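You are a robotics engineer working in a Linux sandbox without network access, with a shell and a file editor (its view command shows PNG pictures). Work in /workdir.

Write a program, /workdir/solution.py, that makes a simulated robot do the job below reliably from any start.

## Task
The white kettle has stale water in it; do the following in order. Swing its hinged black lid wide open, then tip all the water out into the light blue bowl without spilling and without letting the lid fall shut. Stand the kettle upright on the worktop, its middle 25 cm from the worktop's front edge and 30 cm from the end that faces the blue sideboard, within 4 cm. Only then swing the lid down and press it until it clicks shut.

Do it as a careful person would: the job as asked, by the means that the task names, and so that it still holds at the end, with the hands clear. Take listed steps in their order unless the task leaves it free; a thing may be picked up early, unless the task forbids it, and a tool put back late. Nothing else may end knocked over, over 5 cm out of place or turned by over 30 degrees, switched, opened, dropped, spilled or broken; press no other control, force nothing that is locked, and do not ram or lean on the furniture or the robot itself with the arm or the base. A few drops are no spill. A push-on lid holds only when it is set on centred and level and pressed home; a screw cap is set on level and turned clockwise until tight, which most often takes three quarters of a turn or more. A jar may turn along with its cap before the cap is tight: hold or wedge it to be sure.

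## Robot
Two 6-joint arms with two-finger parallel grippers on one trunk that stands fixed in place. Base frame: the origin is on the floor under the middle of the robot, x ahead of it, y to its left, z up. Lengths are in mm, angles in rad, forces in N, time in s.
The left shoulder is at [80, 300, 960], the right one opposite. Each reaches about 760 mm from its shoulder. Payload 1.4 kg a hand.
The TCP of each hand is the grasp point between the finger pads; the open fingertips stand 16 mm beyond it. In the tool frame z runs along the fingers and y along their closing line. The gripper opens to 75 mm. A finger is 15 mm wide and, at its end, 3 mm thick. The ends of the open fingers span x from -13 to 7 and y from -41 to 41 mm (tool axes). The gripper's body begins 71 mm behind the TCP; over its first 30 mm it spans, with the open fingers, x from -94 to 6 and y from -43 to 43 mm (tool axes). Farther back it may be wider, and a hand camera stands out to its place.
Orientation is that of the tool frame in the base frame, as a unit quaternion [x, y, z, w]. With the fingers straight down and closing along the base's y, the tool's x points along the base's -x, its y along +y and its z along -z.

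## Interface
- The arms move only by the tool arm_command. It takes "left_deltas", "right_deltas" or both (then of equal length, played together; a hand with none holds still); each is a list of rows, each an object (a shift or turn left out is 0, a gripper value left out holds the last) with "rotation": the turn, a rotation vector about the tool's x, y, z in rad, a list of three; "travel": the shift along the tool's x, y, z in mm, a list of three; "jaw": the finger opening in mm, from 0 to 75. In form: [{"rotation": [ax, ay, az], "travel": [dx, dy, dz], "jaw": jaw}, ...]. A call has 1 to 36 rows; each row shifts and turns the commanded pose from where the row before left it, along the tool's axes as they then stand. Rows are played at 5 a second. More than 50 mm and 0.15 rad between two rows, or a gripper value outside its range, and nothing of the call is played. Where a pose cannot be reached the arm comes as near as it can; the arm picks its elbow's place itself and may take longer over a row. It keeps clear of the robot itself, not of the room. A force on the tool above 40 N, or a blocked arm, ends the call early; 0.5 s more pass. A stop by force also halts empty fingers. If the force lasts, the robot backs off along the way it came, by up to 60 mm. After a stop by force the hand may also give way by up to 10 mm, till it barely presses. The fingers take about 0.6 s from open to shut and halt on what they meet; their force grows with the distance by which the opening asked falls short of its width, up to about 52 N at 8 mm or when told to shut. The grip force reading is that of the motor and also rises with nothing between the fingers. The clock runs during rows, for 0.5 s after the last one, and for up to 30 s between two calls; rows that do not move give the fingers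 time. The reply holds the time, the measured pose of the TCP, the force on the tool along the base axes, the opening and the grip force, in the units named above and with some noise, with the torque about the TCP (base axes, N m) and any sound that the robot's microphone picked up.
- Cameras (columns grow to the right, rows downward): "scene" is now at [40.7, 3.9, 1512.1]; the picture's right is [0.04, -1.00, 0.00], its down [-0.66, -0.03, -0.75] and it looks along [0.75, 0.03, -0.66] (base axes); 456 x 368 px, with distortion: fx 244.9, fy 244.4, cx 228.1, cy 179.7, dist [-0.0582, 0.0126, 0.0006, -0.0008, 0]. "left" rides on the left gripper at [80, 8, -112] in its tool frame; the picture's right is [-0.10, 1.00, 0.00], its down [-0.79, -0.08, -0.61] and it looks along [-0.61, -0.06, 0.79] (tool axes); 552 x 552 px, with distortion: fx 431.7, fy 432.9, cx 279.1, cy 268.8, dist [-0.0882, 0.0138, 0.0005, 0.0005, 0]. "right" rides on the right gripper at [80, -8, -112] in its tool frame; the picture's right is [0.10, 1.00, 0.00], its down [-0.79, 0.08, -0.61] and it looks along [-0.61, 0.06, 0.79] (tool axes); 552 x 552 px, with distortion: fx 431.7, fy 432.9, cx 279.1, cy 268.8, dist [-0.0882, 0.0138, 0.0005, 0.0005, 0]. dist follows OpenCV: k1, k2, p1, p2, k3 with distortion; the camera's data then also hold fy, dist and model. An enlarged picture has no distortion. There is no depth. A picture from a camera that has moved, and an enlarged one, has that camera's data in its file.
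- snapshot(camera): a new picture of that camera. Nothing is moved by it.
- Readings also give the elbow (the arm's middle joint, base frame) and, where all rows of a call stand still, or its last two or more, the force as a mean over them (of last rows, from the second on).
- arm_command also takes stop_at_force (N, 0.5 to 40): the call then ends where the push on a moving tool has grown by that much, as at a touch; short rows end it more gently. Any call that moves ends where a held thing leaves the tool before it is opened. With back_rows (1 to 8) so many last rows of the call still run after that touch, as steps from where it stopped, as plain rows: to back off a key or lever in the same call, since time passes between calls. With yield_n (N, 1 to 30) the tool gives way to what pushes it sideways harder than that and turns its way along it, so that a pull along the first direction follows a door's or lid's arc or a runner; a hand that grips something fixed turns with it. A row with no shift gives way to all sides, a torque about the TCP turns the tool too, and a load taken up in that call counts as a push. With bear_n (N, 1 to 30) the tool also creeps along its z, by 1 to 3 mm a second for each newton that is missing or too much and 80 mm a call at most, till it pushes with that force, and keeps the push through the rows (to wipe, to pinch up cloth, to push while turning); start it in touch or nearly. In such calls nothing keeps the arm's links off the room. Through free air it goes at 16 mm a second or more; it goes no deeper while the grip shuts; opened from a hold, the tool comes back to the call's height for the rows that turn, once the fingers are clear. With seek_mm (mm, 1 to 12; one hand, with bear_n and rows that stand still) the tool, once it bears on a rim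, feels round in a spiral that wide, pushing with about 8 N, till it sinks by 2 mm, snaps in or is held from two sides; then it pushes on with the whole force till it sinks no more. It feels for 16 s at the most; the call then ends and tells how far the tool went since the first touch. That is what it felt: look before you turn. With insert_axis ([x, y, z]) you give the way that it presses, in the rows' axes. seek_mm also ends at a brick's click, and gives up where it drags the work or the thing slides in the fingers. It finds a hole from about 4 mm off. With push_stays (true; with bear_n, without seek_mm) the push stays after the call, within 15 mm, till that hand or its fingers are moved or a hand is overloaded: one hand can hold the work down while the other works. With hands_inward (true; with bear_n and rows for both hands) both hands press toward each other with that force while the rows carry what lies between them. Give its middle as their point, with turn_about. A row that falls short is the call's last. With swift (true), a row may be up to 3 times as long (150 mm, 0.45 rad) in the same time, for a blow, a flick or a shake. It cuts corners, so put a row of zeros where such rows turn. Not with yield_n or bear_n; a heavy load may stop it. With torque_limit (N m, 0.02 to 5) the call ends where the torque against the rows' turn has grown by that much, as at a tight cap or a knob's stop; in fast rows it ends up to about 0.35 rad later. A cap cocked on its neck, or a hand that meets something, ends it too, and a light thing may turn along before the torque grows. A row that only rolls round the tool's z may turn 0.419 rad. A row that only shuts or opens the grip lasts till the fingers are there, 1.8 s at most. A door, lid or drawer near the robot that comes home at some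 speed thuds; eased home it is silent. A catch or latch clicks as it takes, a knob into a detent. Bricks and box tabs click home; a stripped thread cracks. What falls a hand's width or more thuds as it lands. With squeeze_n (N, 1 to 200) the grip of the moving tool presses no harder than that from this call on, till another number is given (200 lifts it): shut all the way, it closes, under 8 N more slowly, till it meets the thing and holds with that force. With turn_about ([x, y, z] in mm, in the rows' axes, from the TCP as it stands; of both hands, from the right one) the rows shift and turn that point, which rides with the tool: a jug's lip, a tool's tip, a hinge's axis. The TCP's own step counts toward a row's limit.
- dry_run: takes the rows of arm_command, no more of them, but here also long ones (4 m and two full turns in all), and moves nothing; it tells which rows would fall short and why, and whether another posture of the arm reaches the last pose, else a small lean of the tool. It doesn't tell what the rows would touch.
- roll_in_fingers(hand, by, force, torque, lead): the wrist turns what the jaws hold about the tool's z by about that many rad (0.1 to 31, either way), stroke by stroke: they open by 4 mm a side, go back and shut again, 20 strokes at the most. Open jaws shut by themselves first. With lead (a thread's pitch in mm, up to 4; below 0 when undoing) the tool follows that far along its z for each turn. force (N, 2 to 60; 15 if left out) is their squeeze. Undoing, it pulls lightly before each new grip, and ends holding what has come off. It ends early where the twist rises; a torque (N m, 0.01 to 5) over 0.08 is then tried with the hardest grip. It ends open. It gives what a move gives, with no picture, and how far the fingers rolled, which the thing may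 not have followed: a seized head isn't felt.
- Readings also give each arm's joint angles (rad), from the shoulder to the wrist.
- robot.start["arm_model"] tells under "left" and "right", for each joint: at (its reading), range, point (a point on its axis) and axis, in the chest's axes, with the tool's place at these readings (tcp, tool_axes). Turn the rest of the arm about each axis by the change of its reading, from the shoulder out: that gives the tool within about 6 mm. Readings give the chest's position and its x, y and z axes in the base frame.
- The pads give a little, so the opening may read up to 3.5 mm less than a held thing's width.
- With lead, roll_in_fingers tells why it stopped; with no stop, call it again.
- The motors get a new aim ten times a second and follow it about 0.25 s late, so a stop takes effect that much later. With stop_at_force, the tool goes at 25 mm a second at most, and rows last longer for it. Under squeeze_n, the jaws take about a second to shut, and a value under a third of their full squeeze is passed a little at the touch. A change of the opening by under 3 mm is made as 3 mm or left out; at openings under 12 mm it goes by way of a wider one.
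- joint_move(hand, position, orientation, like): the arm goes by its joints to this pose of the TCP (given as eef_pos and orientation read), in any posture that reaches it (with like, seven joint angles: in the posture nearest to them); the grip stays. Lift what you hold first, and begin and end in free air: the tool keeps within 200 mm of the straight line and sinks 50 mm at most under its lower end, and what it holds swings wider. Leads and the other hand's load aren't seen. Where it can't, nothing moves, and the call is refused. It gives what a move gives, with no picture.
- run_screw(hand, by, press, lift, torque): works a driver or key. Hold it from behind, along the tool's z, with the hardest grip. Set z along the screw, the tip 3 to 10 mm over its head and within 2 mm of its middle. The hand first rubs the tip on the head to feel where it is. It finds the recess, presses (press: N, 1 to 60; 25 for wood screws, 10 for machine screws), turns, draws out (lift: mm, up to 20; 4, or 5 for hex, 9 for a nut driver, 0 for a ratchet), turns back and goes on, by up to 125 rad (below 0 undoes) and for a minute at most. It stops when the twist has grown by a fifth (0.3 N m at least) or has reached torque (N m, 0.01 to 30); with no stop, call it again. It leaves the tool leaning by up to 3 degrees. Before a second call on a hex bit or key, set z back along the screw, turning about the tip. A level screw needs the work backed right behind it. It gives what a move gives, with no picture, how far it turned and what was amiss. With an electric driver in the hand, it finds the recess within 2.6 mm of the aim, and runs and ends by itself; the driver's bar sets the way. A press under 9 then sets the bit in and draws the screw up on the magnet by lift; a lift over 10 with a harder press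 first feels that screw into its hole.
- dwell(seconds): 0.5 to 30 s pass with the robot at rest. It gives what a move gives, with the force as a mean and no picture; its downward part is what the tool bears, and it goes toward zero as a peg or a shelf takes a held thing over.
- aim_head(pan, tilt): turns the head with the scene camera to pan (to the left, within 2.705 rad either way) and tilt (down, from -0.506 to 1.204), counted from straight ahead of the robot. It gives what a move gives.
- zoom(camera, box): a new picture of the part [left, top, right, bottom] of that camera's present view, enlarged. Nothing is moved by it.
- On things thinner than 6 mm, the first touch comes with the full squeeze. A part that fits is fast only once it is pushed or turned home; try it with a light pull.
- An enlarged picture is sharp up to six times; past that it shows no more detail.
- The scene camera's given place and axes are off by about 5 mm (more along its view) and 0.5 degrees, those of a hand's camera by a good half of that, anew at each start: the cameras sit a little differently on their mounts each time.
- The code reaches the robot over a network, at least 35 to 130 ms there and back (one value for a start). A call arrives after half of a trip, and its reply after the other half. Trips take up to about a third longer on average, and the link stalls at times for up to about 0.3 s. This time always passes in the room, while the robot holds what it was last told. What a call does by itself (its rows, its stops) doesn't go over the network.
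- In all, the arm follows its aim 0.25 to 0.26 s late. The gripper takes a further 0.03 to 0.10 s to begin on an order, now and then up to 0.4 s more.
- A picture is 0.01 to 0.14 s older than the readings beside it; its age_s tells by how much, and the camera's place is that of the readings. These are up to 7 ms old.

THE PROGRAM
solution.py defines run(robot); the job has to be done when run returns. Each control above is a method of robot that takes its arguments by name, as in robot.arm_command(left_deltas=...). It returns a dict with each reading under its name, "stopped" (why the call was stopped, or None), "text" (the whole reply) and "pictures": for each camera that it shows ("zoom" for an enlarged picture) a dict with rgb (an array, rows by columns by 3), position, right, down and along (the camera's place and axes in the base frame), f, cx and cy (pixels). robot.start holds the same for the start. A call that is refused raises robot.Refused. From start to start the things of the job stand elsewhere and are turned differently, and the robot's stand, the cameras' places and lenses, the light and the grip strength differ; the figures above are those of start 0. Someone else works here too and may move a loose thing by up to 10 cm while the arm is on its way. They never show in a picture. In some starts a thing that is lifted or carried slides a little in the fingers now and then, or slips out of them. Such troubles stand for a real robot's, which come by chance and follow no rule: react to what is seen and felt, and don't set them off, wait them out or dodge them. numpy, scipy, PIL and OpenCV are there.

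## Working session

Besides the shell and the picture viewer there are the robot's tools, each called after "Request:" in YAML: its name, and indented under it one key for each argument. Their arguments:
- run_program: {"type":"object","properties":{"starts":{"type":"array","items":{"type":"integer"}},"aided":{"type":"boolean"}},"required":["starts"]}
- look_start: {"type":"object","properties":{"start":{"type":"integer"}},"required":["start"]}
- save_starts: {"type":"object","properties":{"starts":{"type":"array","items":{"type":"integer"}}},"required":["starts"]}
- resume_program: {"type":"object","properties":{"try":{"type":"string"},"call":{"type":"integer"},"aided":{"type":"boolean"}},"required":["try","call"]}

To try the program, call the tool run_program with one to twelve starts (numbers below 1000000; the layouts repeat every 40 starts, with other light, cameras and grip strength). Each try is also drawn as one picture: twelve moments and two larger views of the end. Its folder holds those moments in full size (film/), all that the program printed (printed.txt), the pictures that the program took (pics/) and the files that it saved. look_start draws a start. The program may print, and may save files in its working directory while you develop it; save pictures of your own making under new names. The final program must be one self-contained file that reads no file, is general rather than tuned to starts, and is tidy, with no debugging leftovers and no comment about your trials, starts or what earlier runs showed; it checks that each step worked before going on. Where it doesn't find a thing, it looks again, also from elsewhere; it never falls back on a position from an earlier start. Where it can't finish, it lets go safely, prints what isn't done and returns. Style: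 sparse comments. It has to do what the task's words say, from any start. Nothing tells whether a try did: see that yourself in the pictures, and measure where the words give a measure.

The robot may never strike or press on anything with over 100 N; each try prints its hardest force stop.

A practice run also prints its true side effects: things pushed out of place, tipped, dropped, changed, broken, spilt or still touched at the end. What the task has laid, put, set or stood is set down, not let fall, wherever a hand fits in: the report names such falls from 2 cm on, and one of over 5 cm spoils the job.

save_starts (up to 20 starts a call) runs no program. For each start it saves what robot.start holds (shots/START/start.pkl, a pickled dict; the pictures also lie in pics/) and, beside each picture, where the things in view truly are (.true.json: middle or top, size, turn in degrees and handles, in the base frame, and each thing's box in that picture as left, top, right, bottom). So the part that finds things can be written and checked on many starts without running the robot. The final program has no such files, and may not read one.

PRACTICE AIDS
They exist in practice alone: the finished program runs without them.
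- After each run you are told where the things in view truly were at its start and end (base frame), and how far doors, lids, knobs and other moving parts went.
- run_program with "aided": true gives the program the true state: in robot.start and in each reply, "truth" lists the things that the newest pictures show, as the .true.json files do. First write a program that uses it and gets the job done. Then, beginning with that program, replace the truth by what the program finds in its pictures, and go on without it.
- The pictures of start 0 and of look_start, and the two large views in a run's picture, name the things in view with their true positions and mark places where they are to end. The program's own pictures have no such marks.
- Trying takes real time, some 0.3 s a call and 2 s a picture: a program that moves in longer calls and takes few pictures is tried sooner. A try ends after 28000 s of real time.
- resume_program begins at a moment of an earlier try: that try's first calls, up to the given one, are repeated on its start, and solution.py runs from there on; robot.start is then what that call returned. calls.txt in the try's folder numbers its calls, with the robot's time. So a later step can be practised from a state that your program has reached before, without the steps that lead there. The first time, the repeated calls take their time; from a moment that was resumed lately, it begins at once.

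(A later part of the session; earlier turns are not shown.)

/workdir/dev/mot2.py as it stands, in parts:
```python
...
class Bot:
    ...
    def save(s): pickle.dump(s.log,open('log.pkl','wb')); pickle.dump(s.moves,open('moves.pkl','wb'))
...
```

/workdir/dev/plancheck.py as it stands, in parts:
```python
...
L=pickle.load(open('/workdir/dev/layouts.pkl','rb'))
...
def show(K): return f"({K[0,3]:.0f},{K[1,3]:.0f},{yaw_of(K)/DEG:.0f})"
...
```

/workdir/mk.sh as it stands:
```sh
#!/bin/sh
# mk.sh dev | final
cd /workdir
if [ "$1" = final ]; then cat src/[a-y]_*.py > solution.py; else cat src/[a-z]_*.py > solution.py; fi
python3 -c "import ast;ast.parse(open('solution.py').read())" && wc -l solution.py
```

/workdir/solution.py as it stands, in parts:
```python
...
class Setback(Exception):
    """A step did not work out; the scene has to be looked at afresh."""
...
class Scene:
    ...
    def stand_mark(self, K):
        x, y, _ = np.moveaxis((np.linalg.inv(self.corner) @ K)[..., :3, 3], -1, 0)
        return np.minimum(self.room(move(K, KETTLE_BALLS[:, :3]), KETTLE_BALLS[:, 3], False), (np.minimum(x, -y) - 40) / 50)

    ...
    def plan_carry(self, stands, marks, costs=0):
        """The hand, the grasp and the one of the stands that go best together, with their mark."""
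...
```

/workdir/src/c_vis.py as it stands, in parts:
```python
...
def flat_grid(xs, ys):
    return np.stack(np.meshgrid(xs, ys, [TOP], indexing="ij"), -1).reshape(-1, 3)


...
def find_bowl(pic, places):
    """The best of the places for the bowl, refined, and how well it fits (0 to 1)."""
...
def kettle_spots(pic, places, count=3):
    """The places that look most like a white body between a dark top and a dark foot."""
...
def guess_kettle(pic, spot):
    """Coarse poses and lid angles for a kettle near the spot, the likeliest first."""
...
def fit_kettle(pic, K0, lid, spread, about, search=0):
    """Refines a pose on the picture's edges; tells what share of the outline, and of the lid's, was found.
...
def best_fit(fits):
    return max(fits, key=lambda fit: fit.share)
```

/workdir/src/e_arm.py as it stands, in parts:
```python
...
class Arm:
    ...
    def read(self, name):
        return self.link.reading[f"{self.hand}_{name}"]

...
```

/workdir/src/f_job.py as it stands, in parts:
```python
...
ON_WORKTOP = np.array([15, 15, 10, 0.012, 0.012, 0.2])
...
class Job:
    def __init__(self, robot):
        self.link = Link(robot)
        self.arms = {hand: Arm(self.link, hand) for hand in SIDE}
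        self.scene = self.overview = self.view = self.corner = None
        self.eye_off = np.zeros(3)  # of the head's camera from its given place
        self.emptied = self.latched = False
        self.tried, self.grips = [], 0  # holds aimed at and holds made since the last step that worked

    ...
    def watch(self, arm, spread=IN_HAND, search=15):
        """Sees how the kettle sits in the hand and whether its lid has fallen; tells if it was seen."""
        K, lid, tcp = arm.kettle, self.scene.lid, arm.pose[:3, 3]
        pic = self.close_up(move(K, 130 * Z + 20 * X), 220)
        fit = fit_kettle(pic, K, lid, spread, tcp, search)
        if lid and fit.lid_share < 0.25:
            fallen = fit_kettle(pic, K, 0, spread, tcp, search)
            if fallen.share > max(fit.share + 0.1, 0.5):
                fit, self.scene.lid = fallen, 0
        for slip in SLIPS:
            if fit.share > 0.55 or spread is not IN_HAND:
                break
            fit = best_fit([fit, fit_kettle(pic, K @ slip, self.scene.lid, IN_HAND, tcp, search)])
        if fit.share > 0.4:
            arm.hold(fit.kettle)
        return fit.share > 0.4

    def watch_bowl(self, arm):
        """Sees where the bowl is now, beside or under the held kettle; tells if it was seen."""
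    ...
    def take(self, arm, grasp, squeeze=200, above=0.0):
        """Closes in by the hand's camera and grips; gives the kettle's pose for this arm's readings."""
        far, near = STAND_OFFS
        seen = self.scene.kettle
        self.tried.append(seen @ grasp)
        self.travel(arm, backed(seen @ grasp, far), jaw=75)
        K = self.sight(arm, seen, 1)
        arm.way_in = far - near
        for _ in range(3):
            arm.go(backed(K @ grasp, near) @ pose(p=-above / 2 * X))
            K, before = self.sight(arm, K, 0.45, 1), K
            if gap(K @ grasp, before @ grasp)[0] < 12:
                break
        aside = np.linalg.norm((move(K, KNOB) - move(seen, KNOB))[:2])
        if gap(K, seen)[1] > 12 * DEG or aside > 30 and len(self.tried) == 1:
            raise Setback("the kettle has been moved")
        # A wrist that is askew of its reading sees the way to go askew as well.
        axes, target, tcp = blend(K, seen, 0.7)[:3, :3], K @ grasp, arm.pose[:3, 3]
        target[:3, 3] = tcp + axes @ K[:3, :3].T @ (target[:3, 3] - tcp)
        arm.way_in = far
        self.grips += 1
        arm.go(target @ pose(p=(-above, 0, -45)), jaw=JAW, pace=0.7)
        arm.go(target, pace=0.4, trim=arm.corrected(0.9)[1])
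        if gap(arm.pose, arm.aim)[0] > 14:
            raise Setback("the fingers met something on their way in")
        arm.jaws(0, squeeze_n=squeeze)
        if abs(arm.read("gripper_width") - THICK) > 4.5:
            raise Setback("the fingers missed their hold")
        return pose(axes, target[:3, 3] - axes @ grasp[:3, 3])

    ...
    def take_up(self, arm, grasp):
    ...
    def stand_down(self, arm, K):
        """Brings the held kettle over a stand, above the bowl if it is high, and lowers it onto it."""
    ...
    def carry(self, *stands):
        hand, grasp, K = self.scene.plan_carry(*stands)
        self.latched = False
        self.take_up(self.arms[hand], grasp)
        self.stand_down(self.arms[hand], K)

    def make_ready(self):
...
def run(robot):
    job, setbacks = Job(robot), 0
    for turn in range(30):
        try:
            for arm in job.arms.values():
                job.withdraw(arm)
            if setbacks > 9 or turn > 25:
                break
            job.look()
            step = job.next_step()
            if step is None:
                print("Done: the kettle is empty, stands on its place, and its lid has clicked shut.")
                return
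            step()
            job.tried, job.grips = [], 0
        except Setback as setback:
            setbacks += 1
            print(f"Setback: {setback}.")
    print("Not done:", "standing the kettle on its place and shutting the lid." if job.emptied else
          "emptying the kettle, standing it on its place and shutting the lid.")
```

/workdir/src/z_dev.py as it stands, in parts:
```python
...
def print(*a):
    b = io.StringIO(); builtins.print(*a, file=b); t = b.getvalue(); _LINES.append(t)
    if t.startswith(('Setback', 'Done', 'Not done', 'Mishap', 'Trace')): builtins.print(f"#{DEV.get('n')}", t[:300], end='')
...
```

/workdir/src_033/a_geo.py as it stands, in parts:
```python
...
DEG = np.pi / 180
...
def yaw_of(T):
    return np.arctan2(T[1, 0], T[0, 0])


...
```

View /workdir/runs/037_start3005/film.png

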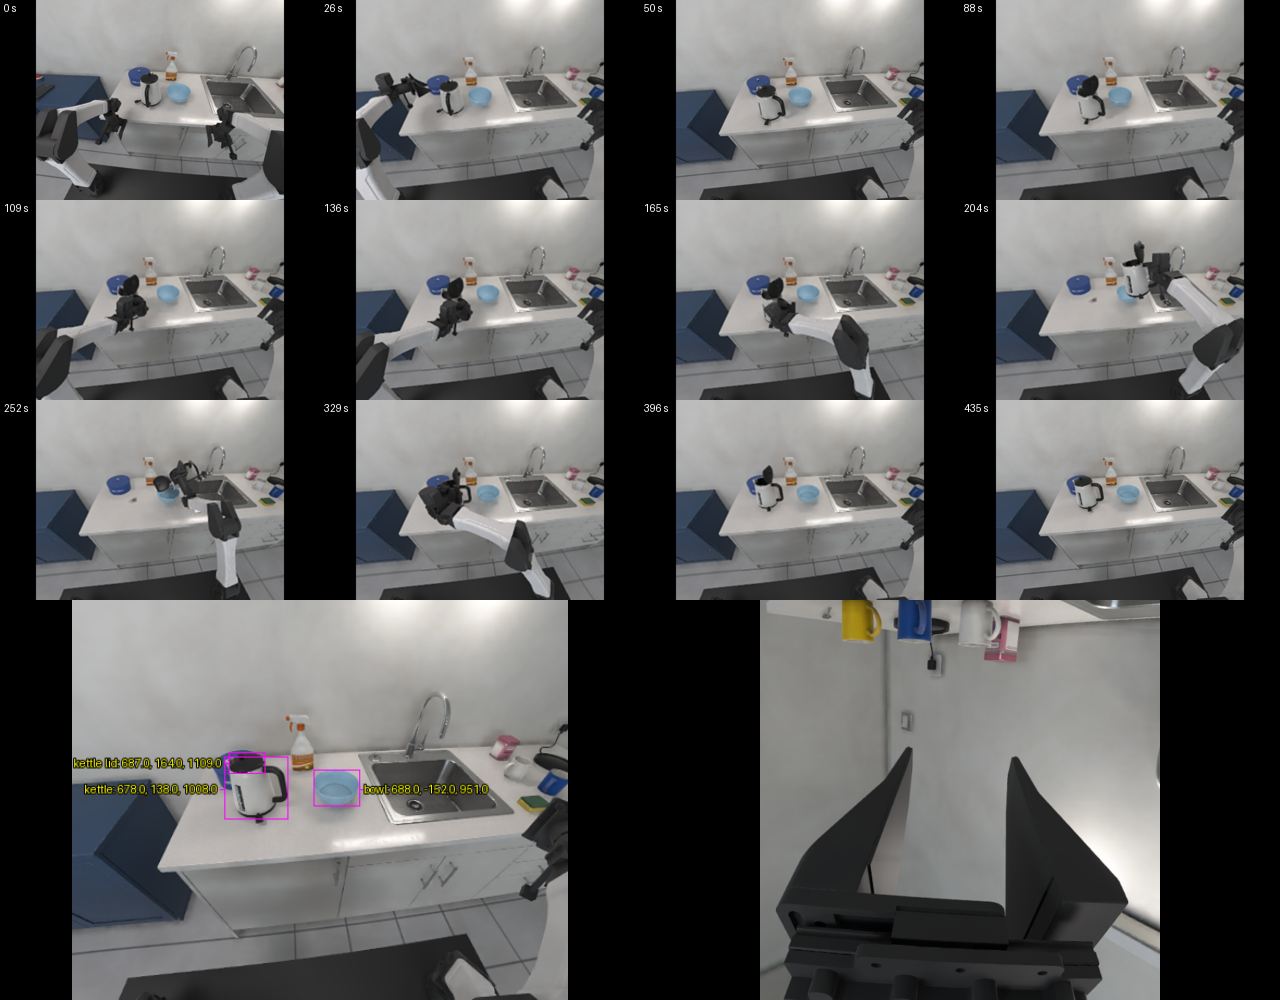

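View /workdir/runs/037_start3012/film.png

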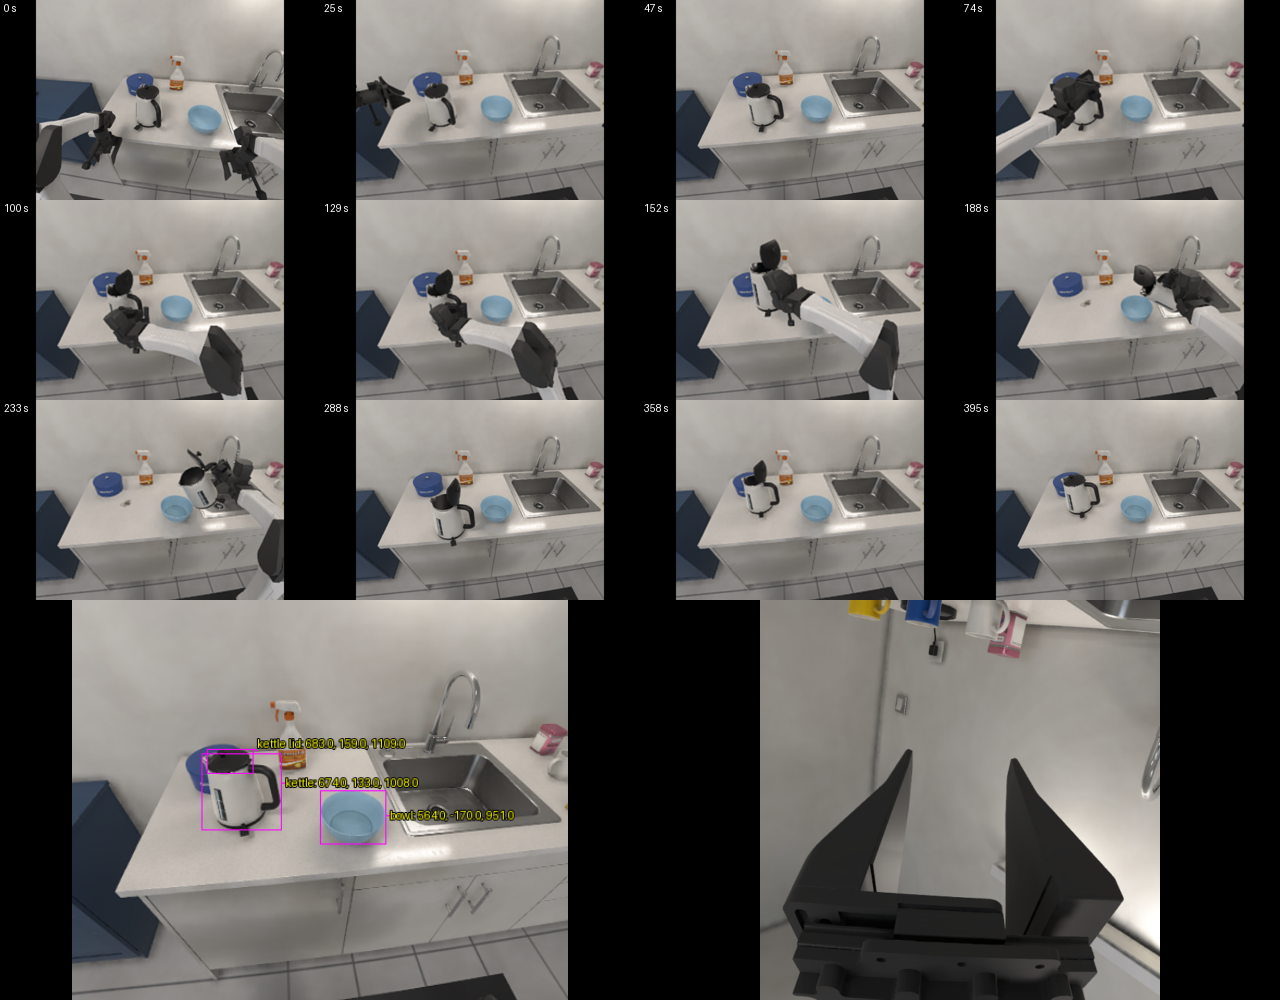

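```bash
cd /workdir; cp solution.py dev/solution_037.py; cp -r src src_037; ls runs/037_start3005/pics | head -80; head -40 runs/037_start3005/calls.txt | cut -c1-150
```

```text
000_left.json
000_left.png
000_right.json
000_right.png
000_scene.json
000_scene.png
010_scene.json
010_scene.png
011_zoom.json
011_zoom.png
014_left.json
014_left.png
016_left.json
016_left.png
029_scene.json
029_scene.png
030_zoom.json
030_zoom.png
033_left.json
033_left.png
035_left.json
035_left.png
050_scene.json
050_scene.png
051_zoom.json
051_zoom.png
054_left.json
054_left.png
056_left.json
056_left.png
061_zoom.json
061_zoom.png
079_zoom.json
079_zoom.png
080_zoom.json
080_zoom.png
087_zoom.json
087_zoom.png
091_zoom.json
091_zoom.png
111_scene.json
111_scene.png
112_zoom.json
112_zoom.png
115_right.json
115_right.png
117_right.json
117_right.png
122_zoom.json
122_zoom.png
140_zoom.json
140_zoom.png
149_zoom.json
149_zoom.png
163_zoom.json
163_zoom.png
177_zoom.json
177_zoom.png
178_zoom.json
178_zoom.png
184_zoom.json
184_zoom.png
185_zoom.json
185_zoom.png
192_zoom.json
192_zoom.png
193_zoom.json
193_zoom.png
200_zoom.json
200_zoom.png
201_zoom.json
201_zoom.png
208_zoom.json
208_zoom.png
209_zoom.json
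209_zoom.png
215_zoom.json
215_zoom.png
221_zoom.json
221_zoom.png
1 2.1 s arm_command
2 5.5 s arm_command
3 6.3 s joint_move
4 8.2 s arm_command
5 11.6 s arm_command
6 12.4 s joint_move
7 13.6 s aim_head
8 13.7 s snapshot
9 14.5 s zoom
10 25.9 s arm_command
11 26.0 s snapshot
12 29.7 s arm_command
13 29.8 s snapshot
14 32.0 s arm_command
15 34.0 s arm_command
16 35.6 s arm_command
17 40.4 s arm_command
18 41.8 s arm_command
19 42.8 s arm_command
20 45.3 s arm_command
21 49.3 s arm_command
22 50.1 s joint_move
23 50.3 s snapshot
24 50.5 s zoom
25 58.3 s arm_command
26 58.4 s snapshot
27 62.2 s arm_command
28 62.3 s snapshot
29 64.4 s arm_command
30 66.4 s arm_command
31 68.2 s arm_command
32 72.4 s arm_command
33 76.7 s arm_command
34 78.1 s arm_command
35 79.1 s arm_command
36 81.5 s arm_command
37 87.8 s arm_command
38 88.6 s joint_move
39 88.7 s snapshot
40 88.9 s zoom
```

```bash
cd /workdir && cat dev/lib.py | head -40; cat runs/037_start3005/pics/010_scene.json; cat > dev/track.py <<'E'
import sys,glob,json,numpy as np
from PIL import Image
exec(open('/workdir/dev/solution_037.py').read())
def load(f):
    j=json.load(open(f[:-4]+'.json')); j={k:(np.array(v) if isinstance(v,list) else v) for k,v in j.items()}
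    j['rgb']=np.array(Image.open(f).convert('RGB')); return j
for d in sys.argv[1:]:
    print(d)
    for f in sorted(glob.glob(f'/workdir/runs/{d}/pics/*_scene.png')):
        pic=load(f); pl=flat_grid(range(450,900,8),range(-450,350,8))
        b,s=find_bowl(pic,pl); out=f"{f[-13:-4]} bowl {b[:2].round()} {s:.2f}"
        z=f.replace('_scene','_zoom'); n=int(f[-13:-10]); z=f[:-13]+f'{n+1:03d}_zoom.png'
        try:
            zp=load(z); spot=kettle_spots(pic,pl)[0]
            sh,_,K=best_fit(fit_kettle(zp,K,lid,ON_WORKTOP,K[:3,3]) for K,lid in guess_kettle(zp,spot)[:5])
            out+=f" kettle {K[:3,3].round()} yaw {yaw_of(K)/DEG:.0f} share {sh:.2f}"
        except FileNotFoundError: pass
        print(out)
E
python3 dev/track.py 037_start3005 037_start3012
```

```text
import pickle,sys,json,glob,os
for f in sorted(glob.glob('/workdir/src/[a-y]_*.py')): exec(compile(open(f).read(),f,'exec'))
np.set_printoptions(precision=3,suppress=True,linewidth=200)
def sheet(ims,cols,w=456,out='/workdir/view/a.png'):
    ims=[cv2.resize(i,(w,int(i.shape[0]*w/i.shape[1])),interpolation=cv2.INTER_AREA if i.shape[1]>w else cv2.INTER_CUBIC) for i in ims]
    while len(ims)%cols: ims.append(ims[0]*0)
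    rows=[]
    for r in range(len(ims)//cols):
        g=ims[r*cols:r*cols+cols]; h=max(i.shape[0] for i in g)
        rows.append(np.hstack([np.pad(i,((0,h-i.shape[0]),(0,0),(0,0))) for i in g]))
    cv2.imwrite(out,np.vstack(rows))
def trueK(tr):
    tr=tr if isinstance(tr,dict) else {t['name']:t for t in tr}
    k=tr['kettle']; l=tr['kettle lid']
    if k['tilt']==0 and k['centre'][2]<1010:
        R=rot(Z,np.radians(k['yaw'])); c=(np.array(k['centre'])-31*R[:,0]+np.array(l['pivot'])-61*R[:,0])/2; c[2]=910
        return pose(R,c)
    A=np.array([[31,0,98.],[61,0,199],[61,100,199],[124.7,0,113]]); B=np.array([k['centre'],l['pivot'],np.array(l['pivot'])+100*unit(np.array(l['axis'])),k['handles'][0]],float)
    R=Rotation.align_vectors(B-B.mean(0),A-A.mean(0))[0].as_matrix()
    return pose(R,B.mean(0)-R@A.mean(0))
def canvas(pic,sc=2,tag=''):
    im=(255*(pic['rgb'][:,:,::-1]/255.)**0.7).astype(np.uint8)
    if 'hidden' in pic: im[pic['hidden'],2]=np.minimum(255,im[pic['hidden'],2].astype(int)+60)
    im=cv2.resize(im,None,fx=sc,fy=sc,interpolation=cv2.INTER_CUBIC); cv2.putText(im,str(tag),(5,25),0,.4*sc,(0,0,255),2); return im
def dots(im,pic,pts,col=(0,255,0)):
    sc=im.shape[1]/pic['rgb'].shape[1]
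    for u,v in project(pic,pts):
        if abs(u)<2000 and abs(v)<2000: cv2.circle(im,(int(((u+.5)*sc-.5)*8),int(((v+.5)*sc-.5)*8)),10,col,-1,cv2.LINE_AA,3)
    return im
def draw(im,pic,K,lid,col=(0,255,0)):
    return dots(im,pic,move(K,np.vstack([outline(K,lid,pic['position'])[0],[LIP]])),col)
def readT(r,h): return pose(Rotation.from_quat(r[h+'_orientation']).as_matrix(),r[h+'_eef_pos'])
def shots():
    for s in range(40):
        if not os.path.exists(f'/workdir/shots/{s}/start.pkl'): continue
        t=json.load(open(f'/workdir/shots/{s}/pics/000_scene.true.json'))
        if isinstance(t,dict): t=t.get('things',t)
        yield s,pickle.load(open(f'/workdir/shots/{s}/start.pkl','rb')),{x['name']:x for x in t}
{"position": [40.1, -10.4, 1511.9], "right": [-0.1191, -0.9929, 0.0], "down": [-0.6567, 0.0788, -0.75], "along": [0.7447, -0.0893, -0.6614], "f": 197.3, "cx": 228.1, "cy": 179.7, "fy": 196.9, "dist": [-0.0582, 0.0126, 0.0006, -0.0008, 0], "model": "radial", "age_s": 0.092}037_start3005
000_scene bowl [666. -84.] 0.49
010_scene bowl [666. -83.] 0.46 kettle [636. 124. 913.] yaw 179 share 0.84
029_scene bowl [667. -83.] 0.46 kettle [581. 136. 912.] yaw -130 share 0.86
050_scene bowl [665. -83.] 0.45 kettle [585. 134. 911.] yaw -132 share 0.84
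111_scene bowl [ 694. -151.] 0.48 kettle [555. 105. 912.] yaw -130 share 0.85
335_scene bowl [ 694. -151.] 0.45 kettle [650. 119. 914.] yaw -99 share 0.83
392_scene bowl [ 693. -150.] 0.46 kettle [697. 170. 912.] yaw -110 share 0.84
409_scene bowl [ 694. -150.] 0.46 kettle [694. 170. 914.] yaw -108 share 0.84
037_start3012
000_scene bowl [ 550. -165.] 0.61
010_scene bowl [ 553. -164.] 0.61 kettle [586. 143. 903.] yaw -146 share 0.85
029_scene bowl [ 553. -164.] 0.62 kettle [587. 135. 904.] yaw -122 share 0.83
050_scene bowl [ 553. -164.] 0.62 kettle [595. 134. 904.] yaw -125 share 0.81
064_scene bowl [ 553. -164.] 0.62 kettle [595. 134. 904.] yaw -125 share 0.81
288_scene bowl [ 552. -163.] 0.62 kettle [498.  94. 906.] yaw -110 share 0.82
358_scene bowl [ 552. -163.] 0.62 kettle [683. 168. 904.] yaw -111 share 0.83
375_scene bowl [ 552. -163.] 0.61 kettle [680. 168. 904.] yaw -108 share 0.85
```

```bash
cd /workdir && nproc && cat dev/plancheck.py && (for a in "k 1" "k 2" "b 1" "b 2"; do (OMP_NUM_THREADS=1 timeout 560 python3 dev/planmc.py $a > /tmp/mc_$(echo $a | tr -d ' ').txt 2>&1 &) ; done; sleep 400; cat /tmp/mc_*.txt)
```

```text
2
exec(open('/workdir/dev/lib.py').read())
L=pickle.load(open('/workdir/dev/layouts.pkl','rb'))
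fix={2:450,3:450,8:450,20:450,25:450,28:450,31:450,33:450,36:450,38:400}
def show(K): return f"({K[0,3]:.0f},{K[1,3]:.0f},{yaw_of(K)/DEG:.0f})"
def way(sc,h,A,B,g):
    Ks=samples(straight(A,B)); return min(sc.room(move(Ks,KETTLE_BALLS[:,:3]),KETTLE_BALLS[:,3],False).min(),sc.arm_mark(h,Ks@g,weight_in(g)).min())
for s,l in L.items():
    W=pose(p=(430 if l['W'][0,3]<455 else 480, fix.get(s,round((l['W'][1,3]-5)/50)*50),TOP))
    sc=Scene(W,np.r_[l['B'][:2],TOP],l['K'],0.0,[]); t0=time.time(); out=f"{s} K{show(sc.kettle)} B{l['B'][:2]} g{sc.goal[:2]} |"
    for i in range(5):
        m=sc.ready_mark(sc.kettle)
        if m>0.35: break
        p=sc.plan_twist()
        if p: h,g,route=p; sc.kettle=route[-1]; out+=f" {h[0]}{len(route)}->{show(sc.kettle)} c{sc.stand_mark(route).min():.1f}"
        else: h,g,K=sc.plan_carry(*sc.handier_stands()); out+=f" CARRY {h[0]}{show(K)} w{way(sc,h,shifted(sc.kettle,LOW*Z),shifted(K,LOW*Z),g):.1f}"; sc.kettle=K
    out+=f" ready {m:.1f} lid#{np.argmax(sc.lid_marks(sc.kettle))} |"; sc.lid=OPEN
    g=POUR_GRASP; H=sc.over('right',sc.kettle,g); st=np.array([wrap(yaw_of(H)+np.pi),0,40,0]); S=[];M=[]
    for i in range(len(TILTS)):
        st,m=sc.plan_stance(sc.bowl,g,st,range(i,len(TILTS))); S.append(st); M.append(m)
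    S=np.array(S); P=pouring(sc.bowl,S[0]); rm=sc.room(move(pouring(sc.bowl,S),KETTLE_BALLS[:,:3]),KETTLE_BALLS[:,3]).min()
    out+=f" w{way(sc,'right',shifted(sc.kettle,LOW*Z),H,g):.1f} w{way(sc,'right',H,P,g):.1f} pour h{(S[2::2,0]/DEG).round().astype(int)} l{(S[4::2,1]/DEG).round().astype(int)} a{S[4::2,2].astype(int)} m{min(M):.2f} r{rm:.1f} |"
    sc.kettle=sc.plan_set_down('right',g); H=sc.over('right',sc.kettle,g)
    out+=f" w{way(sc,'right',P,H,g):.1f} w{way(sc,'right',shifted(sc.kettle,LOW*Z),H,g):.1f} down {show(sc.kettle)} off {sc.off_goal(sc.kettle):.0f} m{sc.lift_mark('right',sc.kettle,g):.1f}"
    if sc.off_goal(sc.kettle)>25:
        h,g,K=sc.plan_carry(*sc.goal_stands()); w=way(sc,h,shifted(sc.kettle,LOW*Z),shifted(K,LOW*Z),g); sc.kettle=K; out+=f" {h[0]} {show(K)} off {sc.off_goal(sc.kettle):.0f} w{w:.1f}"
    print(out,f"lid {sc.lid_marks(sc.kettle).max():.1f} t{time.time()-t0:.1f}")
3 K(642,130,47) B[704. -90.] g[730. 150.] | !! no hand can carry the kettle from where it stands
36 K(654,112,136) B[ 859. -164.] g[730. 150.] | l19->(654,112,59) l33->(654,112,-36) l61->(654,112,-120) pour [ 0.8 -0.  -1.1  0. ] a[36. 36. 20.] down (590,150,-120) [-0.   0.8] l (729,165,-110) w0.7 !! low mark
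3 K(642,130,47) B[ 874. -162.] g[730. 150.] | l33->(642,130,-42) l61->(642,130,-120) pour [ 0.7 -1.1 -1.1  0. ] a[4. 4. 4.] down (590,150,-120) [-1.1  0.8] l (729,165,-110) w0.7 !! low mark
20 K(711,55,62) B[ 740. -222.] g[730. 150.] | !! no hand can carry the kettle from where it stands
```

```bash
cd /workdir && sleep 150; tail -n 20 /tmp/mc_*.txt; python3 - <<'E'
import pickle,numpy as np
exec(open('/workdir/dev/plancheck.py').read().split('for s,l in L.items():')[0])
for s,l in L.items():
    print(s, show(l['K']), l['B'][:2].round(), l['W'][:2,3].round())
E
```

```text
==> /tmp/mc_b1.txt <==
3 K(642,130,47) B[704. -90.] g[730. 150.] | !! no hand can carry the kettle from where it stands
36 K(654,112,136) B[ 859. -164.] g[730. 150.] | l19->(654,112,59) l33->(654,112,-36) l61->(654,112,-120) pour [ 0.8 -0.  -1.1  0. ] a[36. 36. 20.] down (590,150,-120) [-0.   0.8] l (729,165,-110) w0.7 !! low mark
33 K(649,95,9) B[644. -95.] g[730. 150.] | !! no hand can carry the kettle from where it stands
3 of 78

==> /tmp/mc_b2.txt <==
3 K(642,130,47) B[ 874. -162.] g[730. 150.] | l33->(642,130,-42) l61->(642,130,-120) pour [ 0.7 -1.1 -1.1  0. ] a[4. 4. 4.] down (590,150,-120) [-1.1  0.8] l (729,165,-110) w0.7 !! low mark
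1 of 78

==> /tmp/mc_k1.txt <==
20 K(711,55,62) B[ 740. -222.] g[730. 150.] | !! no hand can carry the kettle from where it stands

==> /tmp/mc_k2.txt <==
25 K(703,263,-178) B[ 722. -153.] g[730. 150.] | !! no hand can carry the kettle from where it standsTraceback (most recent call last):
  File "<stdin>", line 4, in <module>
AttributeError: 'list' object has no attribute 'round'. Did you mean: 'count'?
```

```bash
cd /workdir && cat src/z_dev.py | head -90; python3 - <<'E'
import pickle,glob
f=sorted(glob.glob('/workdir/runs/034_*/log.pkl'))[0]
L=pickle.load(open(f,'rb'))
print(type(L),len(L))
e=L[-1]; print(type(e), e.keys() if isinstance(e,dict) else [type(x) for x in e])
E
```

```text
# ---------------------------------------------------------------- development logging
import pickle, traceback
np.set_printoptions(precision=2, suppress=True, linewidth=200)
import builtins, io
_LINES = []
def print(*a):
    b = io.StringIO(); builtins.print(*a, file=b); t = b.getvalue(); _LINES.append(t)
    if t.startswith(('Setback', 'Done', 'Not done', 'Mishap', 'Trace')): builtins.print(f"#{DEV.get('n')}", t[:300], end='')
DEV = dict(truth={}, fits=[], job=None, moves=[])
def _trueK():
    tr = DEV['truth']
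    if 'kettle' not in tr or 'kettle lid' not in tr: return None
    k = tr['kettle']; l = tr['kettle lid']
    if k['tilt'] == 0 and k['centre'][2] < 1010:
        R = rot(Z, np.radians(k['yaw'])); c = (np.array(k['centre']) - 31 * R[:, 0] + np.array(l['pivot']) - 61 * R[:, 0]) / 2; c[2] = 910
        return pose(R, c)
    A = np.array([[31, 0, 98.], [61, 0, 199], [61, 100, 199], [124.7, 0, 113]]); B = np.array([k['centre'], l['pivot'], np.array(l['pivot']) + 100 * unit(np.array(l['axis'])), k['handles'][0]], float)
    R = Rotation.align_vectors(B - B.mean(0), A - A.mean(0))[0].as_matrix()
    return pose(R, B.mean(0) - R @ A.mean(0))
def _k(K): return f"({K[0,3]:.0f},{K[1,3]:.0f},{K[2,3]-TOP:.0f} y{yaw_of(K)/DEG:.0f} t{tilt_of(K)/DEG:.0f})"
def _e(A, B, p): return f"{(move(A,p)-move(B,p)).round().astype(int)}{np.degrees(Rotation.from_matrix(A[:3,:3]@B[:3,:3].T).as_rotvec()).round().astype(int)}"
_call = Link.__call__
def _link(self, control, **a):
    r = _call(self, control, **a); DEV['n'] = DEV.get('n', 0) + 1
    for t in r.get('truth', []): DEV['truth'][t['name']] = t
    if control in ('arm_command', 'joint_move'):
        h = a.get('hand') or ('left' if 'left_deltas' in a else 'right'); arm = DEV['job'].arms[h]
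        extra = [l for l in r['text'].split('\n') if not l.startswith(('left_', 'right_', 'chest', 'head', 'clock', 'left joints', 'right joints', 'stops so'))]
        cmd = arm.bent() if control == 'joint_move' else arm.command; lag = gap(arm.pose, cmd)[0]
        DEV['moves'].append(dict(h=h, aim=arm.aim, cmd=cmd, pose=arm.pose, load=arm.load, load_at=arm.load_at, F=r[h + '_force'], stop=r['stopped']))
        if control == 'joint_move' and 'true' not in extra and DEV['truth'] and arm.grasp is not None:
            K = _trueK(); G = np.linalg.inv(K) @ arm.pose; z = G[:3, 2]; g = -K[2, :3]
            extra.append(f"| z{K[2,3]-TOP:.0f} t{tilt_of(K)/DEG:.0f} ln{np.degrees(np.arctan2(g[1],-g[0])):.0f} lid{DEV['truth']['kettle lid']['now']} b{np.degrees(np.arctan2(z[1],z[0]))%360-90:.0f} p{-np.degrees(np.arcsin(z[2])):.0f}")
        print(f"   #{DEV['n']} t{r['clock']:.0f} {h[0]} {len(a.get(h + '_deltas', []))}r p{arm.pose[:3,3].round().astype(int)} e{_e(arm.pose, arm.aim, np.zeros(3))} ld{arm.load:.2f} lag{lag:.0f} F{np.round(r[h+'_force']).astype(int)} w{r[h+'_gripper_width']} g{r[h+'_grip_force']:.0f}", *[x[:200] for x in extra])
    return r
Link.__call__ = _link
_fit = fit_kettle
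def fit_kettle(pic, K0, lid0, spread, about, search=0):
    F = _fit(pic, K0, lid0, spread, about, search); K, lid, share = F.kettle, lid0, F.share
    rec = dict(K0=K0, lid0=lid0, spread=spread, about=about, search=search, K=K, lid=lid, share=share, lid_share=F.lid_share)
    if not DEV['fits'] or DEV['fits'][-1]['src'] is not pic['rgb']:
        small = {k: v for k, v in pic.items() if k not in ('rgb', 'hidden')}
        DEV['fits'].append(dict(src=pic['rgb'], pic=small, png=cv2.imencode('.jpg', pic['rgb'], [1, 96])[1], hidden=np.packbits(pic['hidden']), true=_trueK(), truth=dict(DEV['truth']), n=DEV['n'], tries=[]))
    DEV['fits'][-1]['tries'].append(rec)
    return F
for _name in ('find_worktop', 'find_bowl'):
    def _w(*a, _f=globals()[_name], _name=_name):
        r = _f(*a); p = r[0] if r[0].ndim == 1 else r[0][:3, 3]
        print(f"  {_name} {p[:2].round()} score {r[1]:.2f}", DEV['truth'].get('bowl', {}).get('centre', '') if _name == 'find_bowl' else round(yaw_of(r[0]) / DEG, 1)); return r
    globals()[_name] = _w
def _after(name, self, a):
    T = _trueK(); lid = DEV['truth'].get('kettle lid', {}).get('now')
    shares = sorted((round(float(t['share']), 2) for t in DEV['fits'][-1]['tries']), reverse=True)[:3] if DEV['fits'] else ''
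    if name == 'look':
        s = self.scene; print(f"LOOK K{_k(s.kettle)} lid {s.lid/DEG:.0f} shares {shares} goal {s.goal[:2].round()} off {s.off_goal(s.kettle):.0f} ready {s.ready_mark(s.kettle):.2f}", f"| true {_k(T)} lid {lid}" if T is not None else '')
    if name == 'sight':
        print(f"  sight shares {shares} moved {_e(DEV['r'], a[1], KNOB)}")
    if name == 'watch':
        arm = a[0]; t = DEV['fits'][-1]['tries']; K = arm.kettle
        print(f"  watch K{_k(K)} lip-bowl {(move(K,LIP)-self.scene.bowl).round()} shares {shares} ls {t[0]['lid_share']:.2f} moved {_e(K, t[0]['K0'], LIP)}", f"| true {_k(T)} err {_e(K, T, LIP)} lid {lid}" if T is not None else '')
for _name in ('look', 'watch', 'sight', 'twist', 'carry', 'open_lid', 'shut_lid', 'pour', 'stand_down', 'take_up'):
    def _w(self, *a, _f=getattr(Job, _name), _name=_name, **k):
        if _name not in ('look', 'watch', 'sight'): print(_name.upper(), *[_k(x) for x in a if isinstance(x, np.ndarray) and x.shape == (4, 4) and _name == 'stand_down'], (a[0] + _k(a[2][-1])) if _name == 'twist' else '')
        r = DEV['r'] = _f(self, *a, **k); _after(_name, self, a); return r
    setattr(Job, _name, _w)
_plan_stance = Scene.plan_stance
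def _pp(self, *a):
    r = _plan_stance(self, *a); print('  stance', (r[0] / [DEG, DEG, 1, DEG]).round(), 'mark %.2f' % r[1]); return r
Scene.plan_stance = _pp
_init = Job.__init__
def _i(self, robot):
    _init(self, robot); DEV['job'] = self
Job.__init__ = _i
_run = run
def run(robot):
    try: _run(robot)
    except Exception: print(traceback.format_exc()); traceback.print_exc()
    open('dev.txt', 'w').write(''.join(_LINES))
    for f in DEV['fits']: f.pop('src')
    pickle.dump(dict(fits=DEV['fits'], moves=DEV['moves']), open('log.pkl', 'wb'))
<class 'dict'> 2Traceback (most recent call last):
  File "<stdin>", line 5, in <module>
KeyError: -1
```

```bash
cd /workdir && python3 - <<'E'
import pickle,glob
f=sorted(glob.glob('/workdir/runs/034_*/log.pkl'))[0]
L=pickle.load(open(f,'rb'))
for k in (0,-1):
    t=L['fits'][k]['truth']
    for n in ('kettle','bowl'): print(n,t.get(n))
    print(list(t))
E
python3 - <<'E'
import glob,json,numpy as np
from PIL import Image
# the zooms at the steepest part of the pour and after it
rows=[]
for s in (3005,3019,3030):
    fs=sorted(glob.glob(f'/workdir/runs/037_start{s}/pics/*_zoom.png'))
    calls=[l.split() for l in open(f'/workdir/runs/037_start{s}/calls.txt')]
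    ts=[float(c[1]) for c in calls]
    gaps=[(ts[i]-ts[i-1],i) for i in range(1,len(ts)) if calls[i][3]=='zoom' and calls[i-1][3]=='joint_move']
    i=max(gaps)[1]; k=sum(1 for c in calls[:i] if c[3]=='zoom')
    print(s,max(gaps),fs[k])
    rows.append(np.hstack([np.array(Image.open(fs[j]).convert('RGB').resize((400,323))) for j in (k-2,k-1,k,k+1)]))
Image.fromarray(np.vstack(rows)).save('/workdir/view/pour_end.png')
E
```

```text
kettle {'name': 'kettle', 'centre': [654.0, 209.0, 1008.0], 'size': [219.0, 156.0, 196.0], 'yaw': 80.0, 'tilt': 0, 'foot_top_z': [910.0, 1106.0], 'handles': [[671.0, 301.0, 1023.0]]}
bowl {'name': 'bowl', 'centre': [654.0, -160.0, 951.0], 'size': [180.0, 175.0, 82.0], 'yaw': -162.0, 'tilt': 0, 'foot_top_z': [910.0, 992.0]}
['kettle lid', 'kettle', 'bowl', 'left sink counter worktop']
kettle {'name': 'kettle', 'centre': [723.0, 142.0, 1008.0], 'size': [219.0, 156.0, 196.0], 'yaw': -109.0, 'tilt': 0, 'foot_top_z': [910.0, 1106.0], 'handles': [[693.0, 54.0, 1023.0]]}
bowl {'name': 'bowl', 'centre': [654.0, -160.0, 951.0], 'size': [180.0, 175.0, 82.0], 'yaw': -162.0, 'tilt': 0, 'foot_top_z': [910.0, 992.0]}
['kettle lid', 'kettle', 'bowl', 'left sink counter worktop', 'lid', 'spray bottle trigger', 'biscuit tin', 'spray bottle', 'kettle switch', 'tap spout', 'plug']
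3005 (5.099999999999994, 205) /workdir/runs/037_start3005/pics/234_zoom.png
3019 (5.099999999999994, 150) /workdir/runs/037_start3019/pics/174_zoom.png
3030 (5.0, 158) /workdir/runs/037_start3030/pics/183_zoom.png
```

View /workdir/view/pour_end.png

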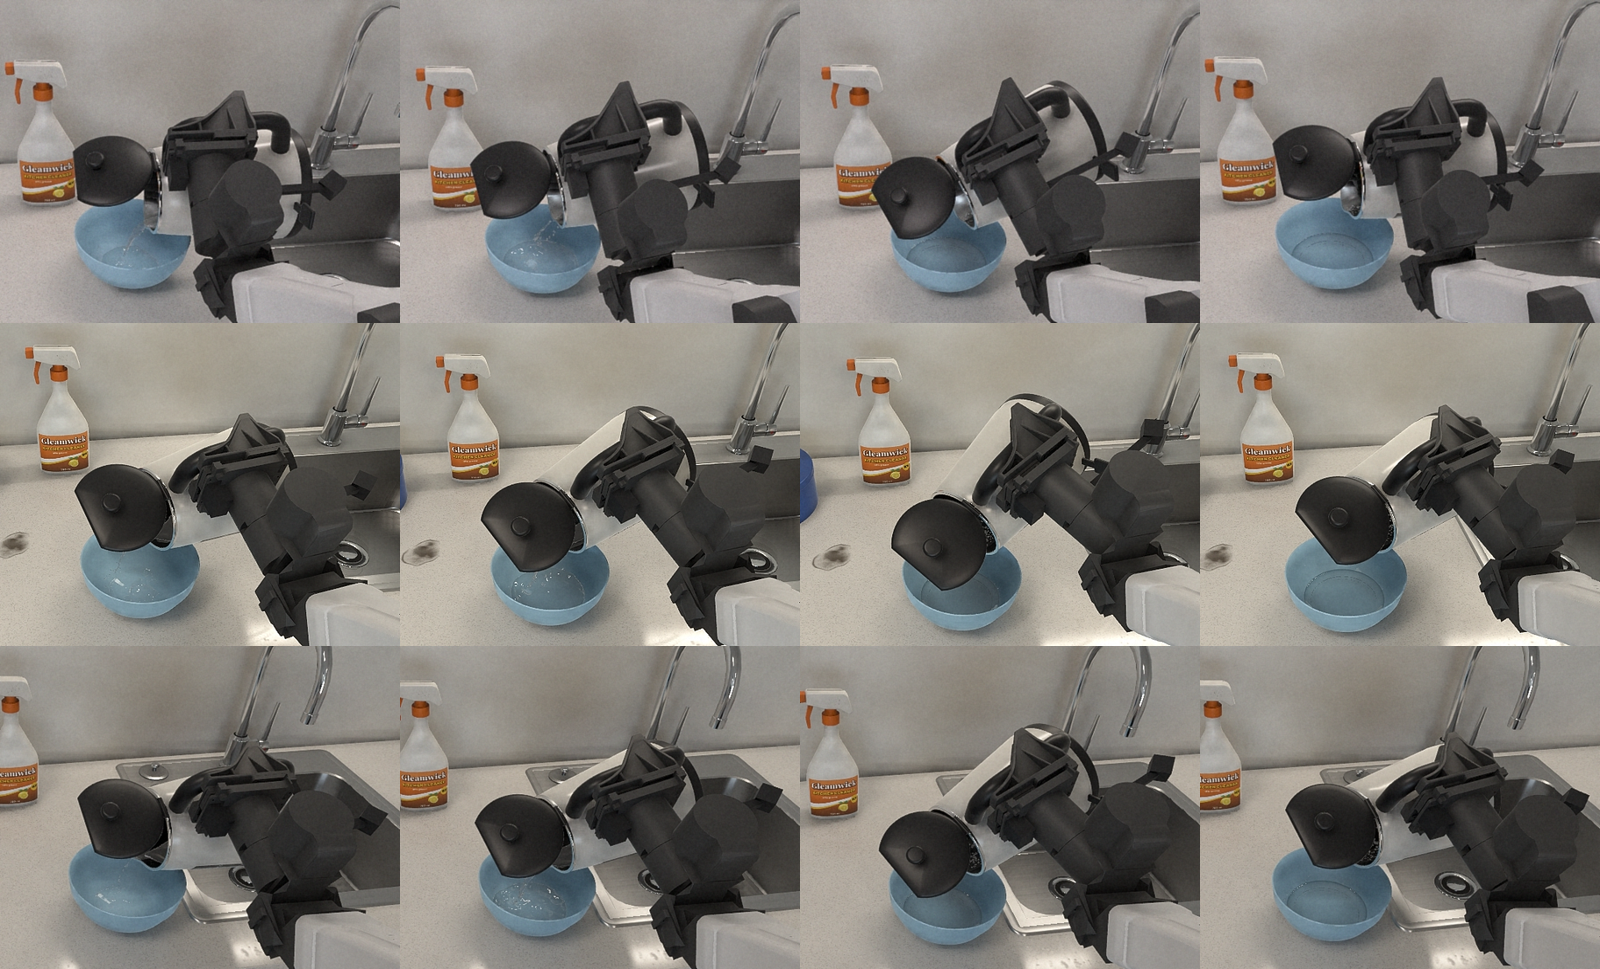

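```bash
cd /workdir && python3 - <<'E'
p='src/f_job.py'; s=open(p).read()
def rep(a,b):
    global s
    assert s.count(a)==1,a
    s=s.replace(a,b)
rep('raise Setback("the kettle has been moved")','raise Setback("the hand does not find the kettle where the head saw it")')
rep('self.emptied = self.latched = False','self.emptied = self.latched = self.lid_fell = False')
rep('fit, self.scene.lid = fallen, 0','fit, self.scene.lid, self.lid_fell = fallen, 0, True')
rep('''        hand, grasp, K = self.scene.plan_carry(*stands)
        self.latched = False
        self.take_up(self.arms[hand], grasp)
        self.stand_down(self.arms[hand], K)
''','''        """Carries the kettle to one of the stands, or puts it back if the bowl has come to be there."""
        hand, grasp, K = self.scene.plan_carry(*stands)
        arm, self.latched = self.arms[hand], False
        self.take_up(arm, grasp)
        self.watch_bowl(arm)
        self.stand_down(arm, K if self.scene.stand_mark(K) > -0.3 else self.scene.kettle)
''')
rep('''                print("Done: the kettle is empty, stands on its place, and its lid has clicked shut.")
''','''                print("Not done: keeping the lid from falling shut. All else is done." if job.lid_fell else
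                      "Done: the kettle is empty, stands on its place, and its lid has clicked shut.")
''')
open(p,'w').write(s)
E
./mk.sh final; diff dev/solution_037.py solution.py; cat > dev/off.py <<'E'
import sys,numpy as np
# off.py goalx,goaly:lidx,lidy:midx,midy ...
for a in sys.argv[1:]:
    s,g,l,m=a.split(':'); g,l,m=(np.array(x.split(','),float) for x in (g,l,m))
    print(s,'lid middle off %.0f, kettle middle off %.0f'%(np.linalg.norm(l-g),np.linalg.norm(m-g)))
E
python3 dev/off.py 3005:680,150:687,164:678,138 3008:730,150:728,162:718,136 3010:730,150:730,160:720,134 3012:680,150:683,159:674,133 3015:680,150:684,166:674,140 3016:680,150:691,159:686,132 3018:680,50:686,62:676,36 3019:680,100:694,116:683,90 3020:730,150:730,162:721,135 3022:680,50:687,62:677,36 3030:680,150:682,162:673,136 3036:730,200:732,211:722,185
```

```text
1276 solution.py
932c932
<         self.emptied = self.latched = False
---
>         self.emptied = self.latched = self.lid_fell = False
1010c1010
<                 fit, self.scene.lid = fallen, 0
---
>                 fit, self.scene.lid, self.lid_fell = fallen, 0, True
1061c1061
<             raise Setback("the kettle has been moved")
---
>             raise Setback("the hand does not find the kettle where the head saw it")
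1149a1150
>         """Carries the kettle to one of the stands, or puts it back if the bowl has come to be there."""
1151,1153c1152,1155
<         self.latched = False
<         self.take_up(self.arms[hand], grasp)
<         self.stand_down(self.arms[hand], K)
---
>         arm, self.latched = self.arms[hand], False
>         self.take_up(arm, grasp)
>         self.watch_bowl(arm)
>         self.stand_down(arm, K if self.scene.stand_mark(K) > -0.3 else self.scene.kettle)
1265c1267,1268
<                 print("Done: the kettle is empty, stands on its place, and its lid has clicked shut.")
---
>                 print("Not done: keeping the lid from falling shut. All else is done." if job.lid_fell else
>                       "Done: the kettle is empty, stands on its place, and its lid has clicked shut.")
3005 lid middle off 16, kettle middle off 12
3008 lid middle off 12, kettle middle off 18
3010 lid middle off 10, kettle middle off 19
3012 lid middle off 9, kettle middle off 18
3015 lid middle off 16, kettle middle off 12
3016 lid middle off 14, kettle middle off 19
3018 lid middle off 13, kettle middle off 15
3019 lid middle off 21, kettle middle off 10
3020 lid middle off 12, kettle middle off 17
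3022 lid middle off 14, kettle middle off 14
3030 lid middle off 12, kettle middle off 16
3036 lid middle off 11, kettle middle off 17
```

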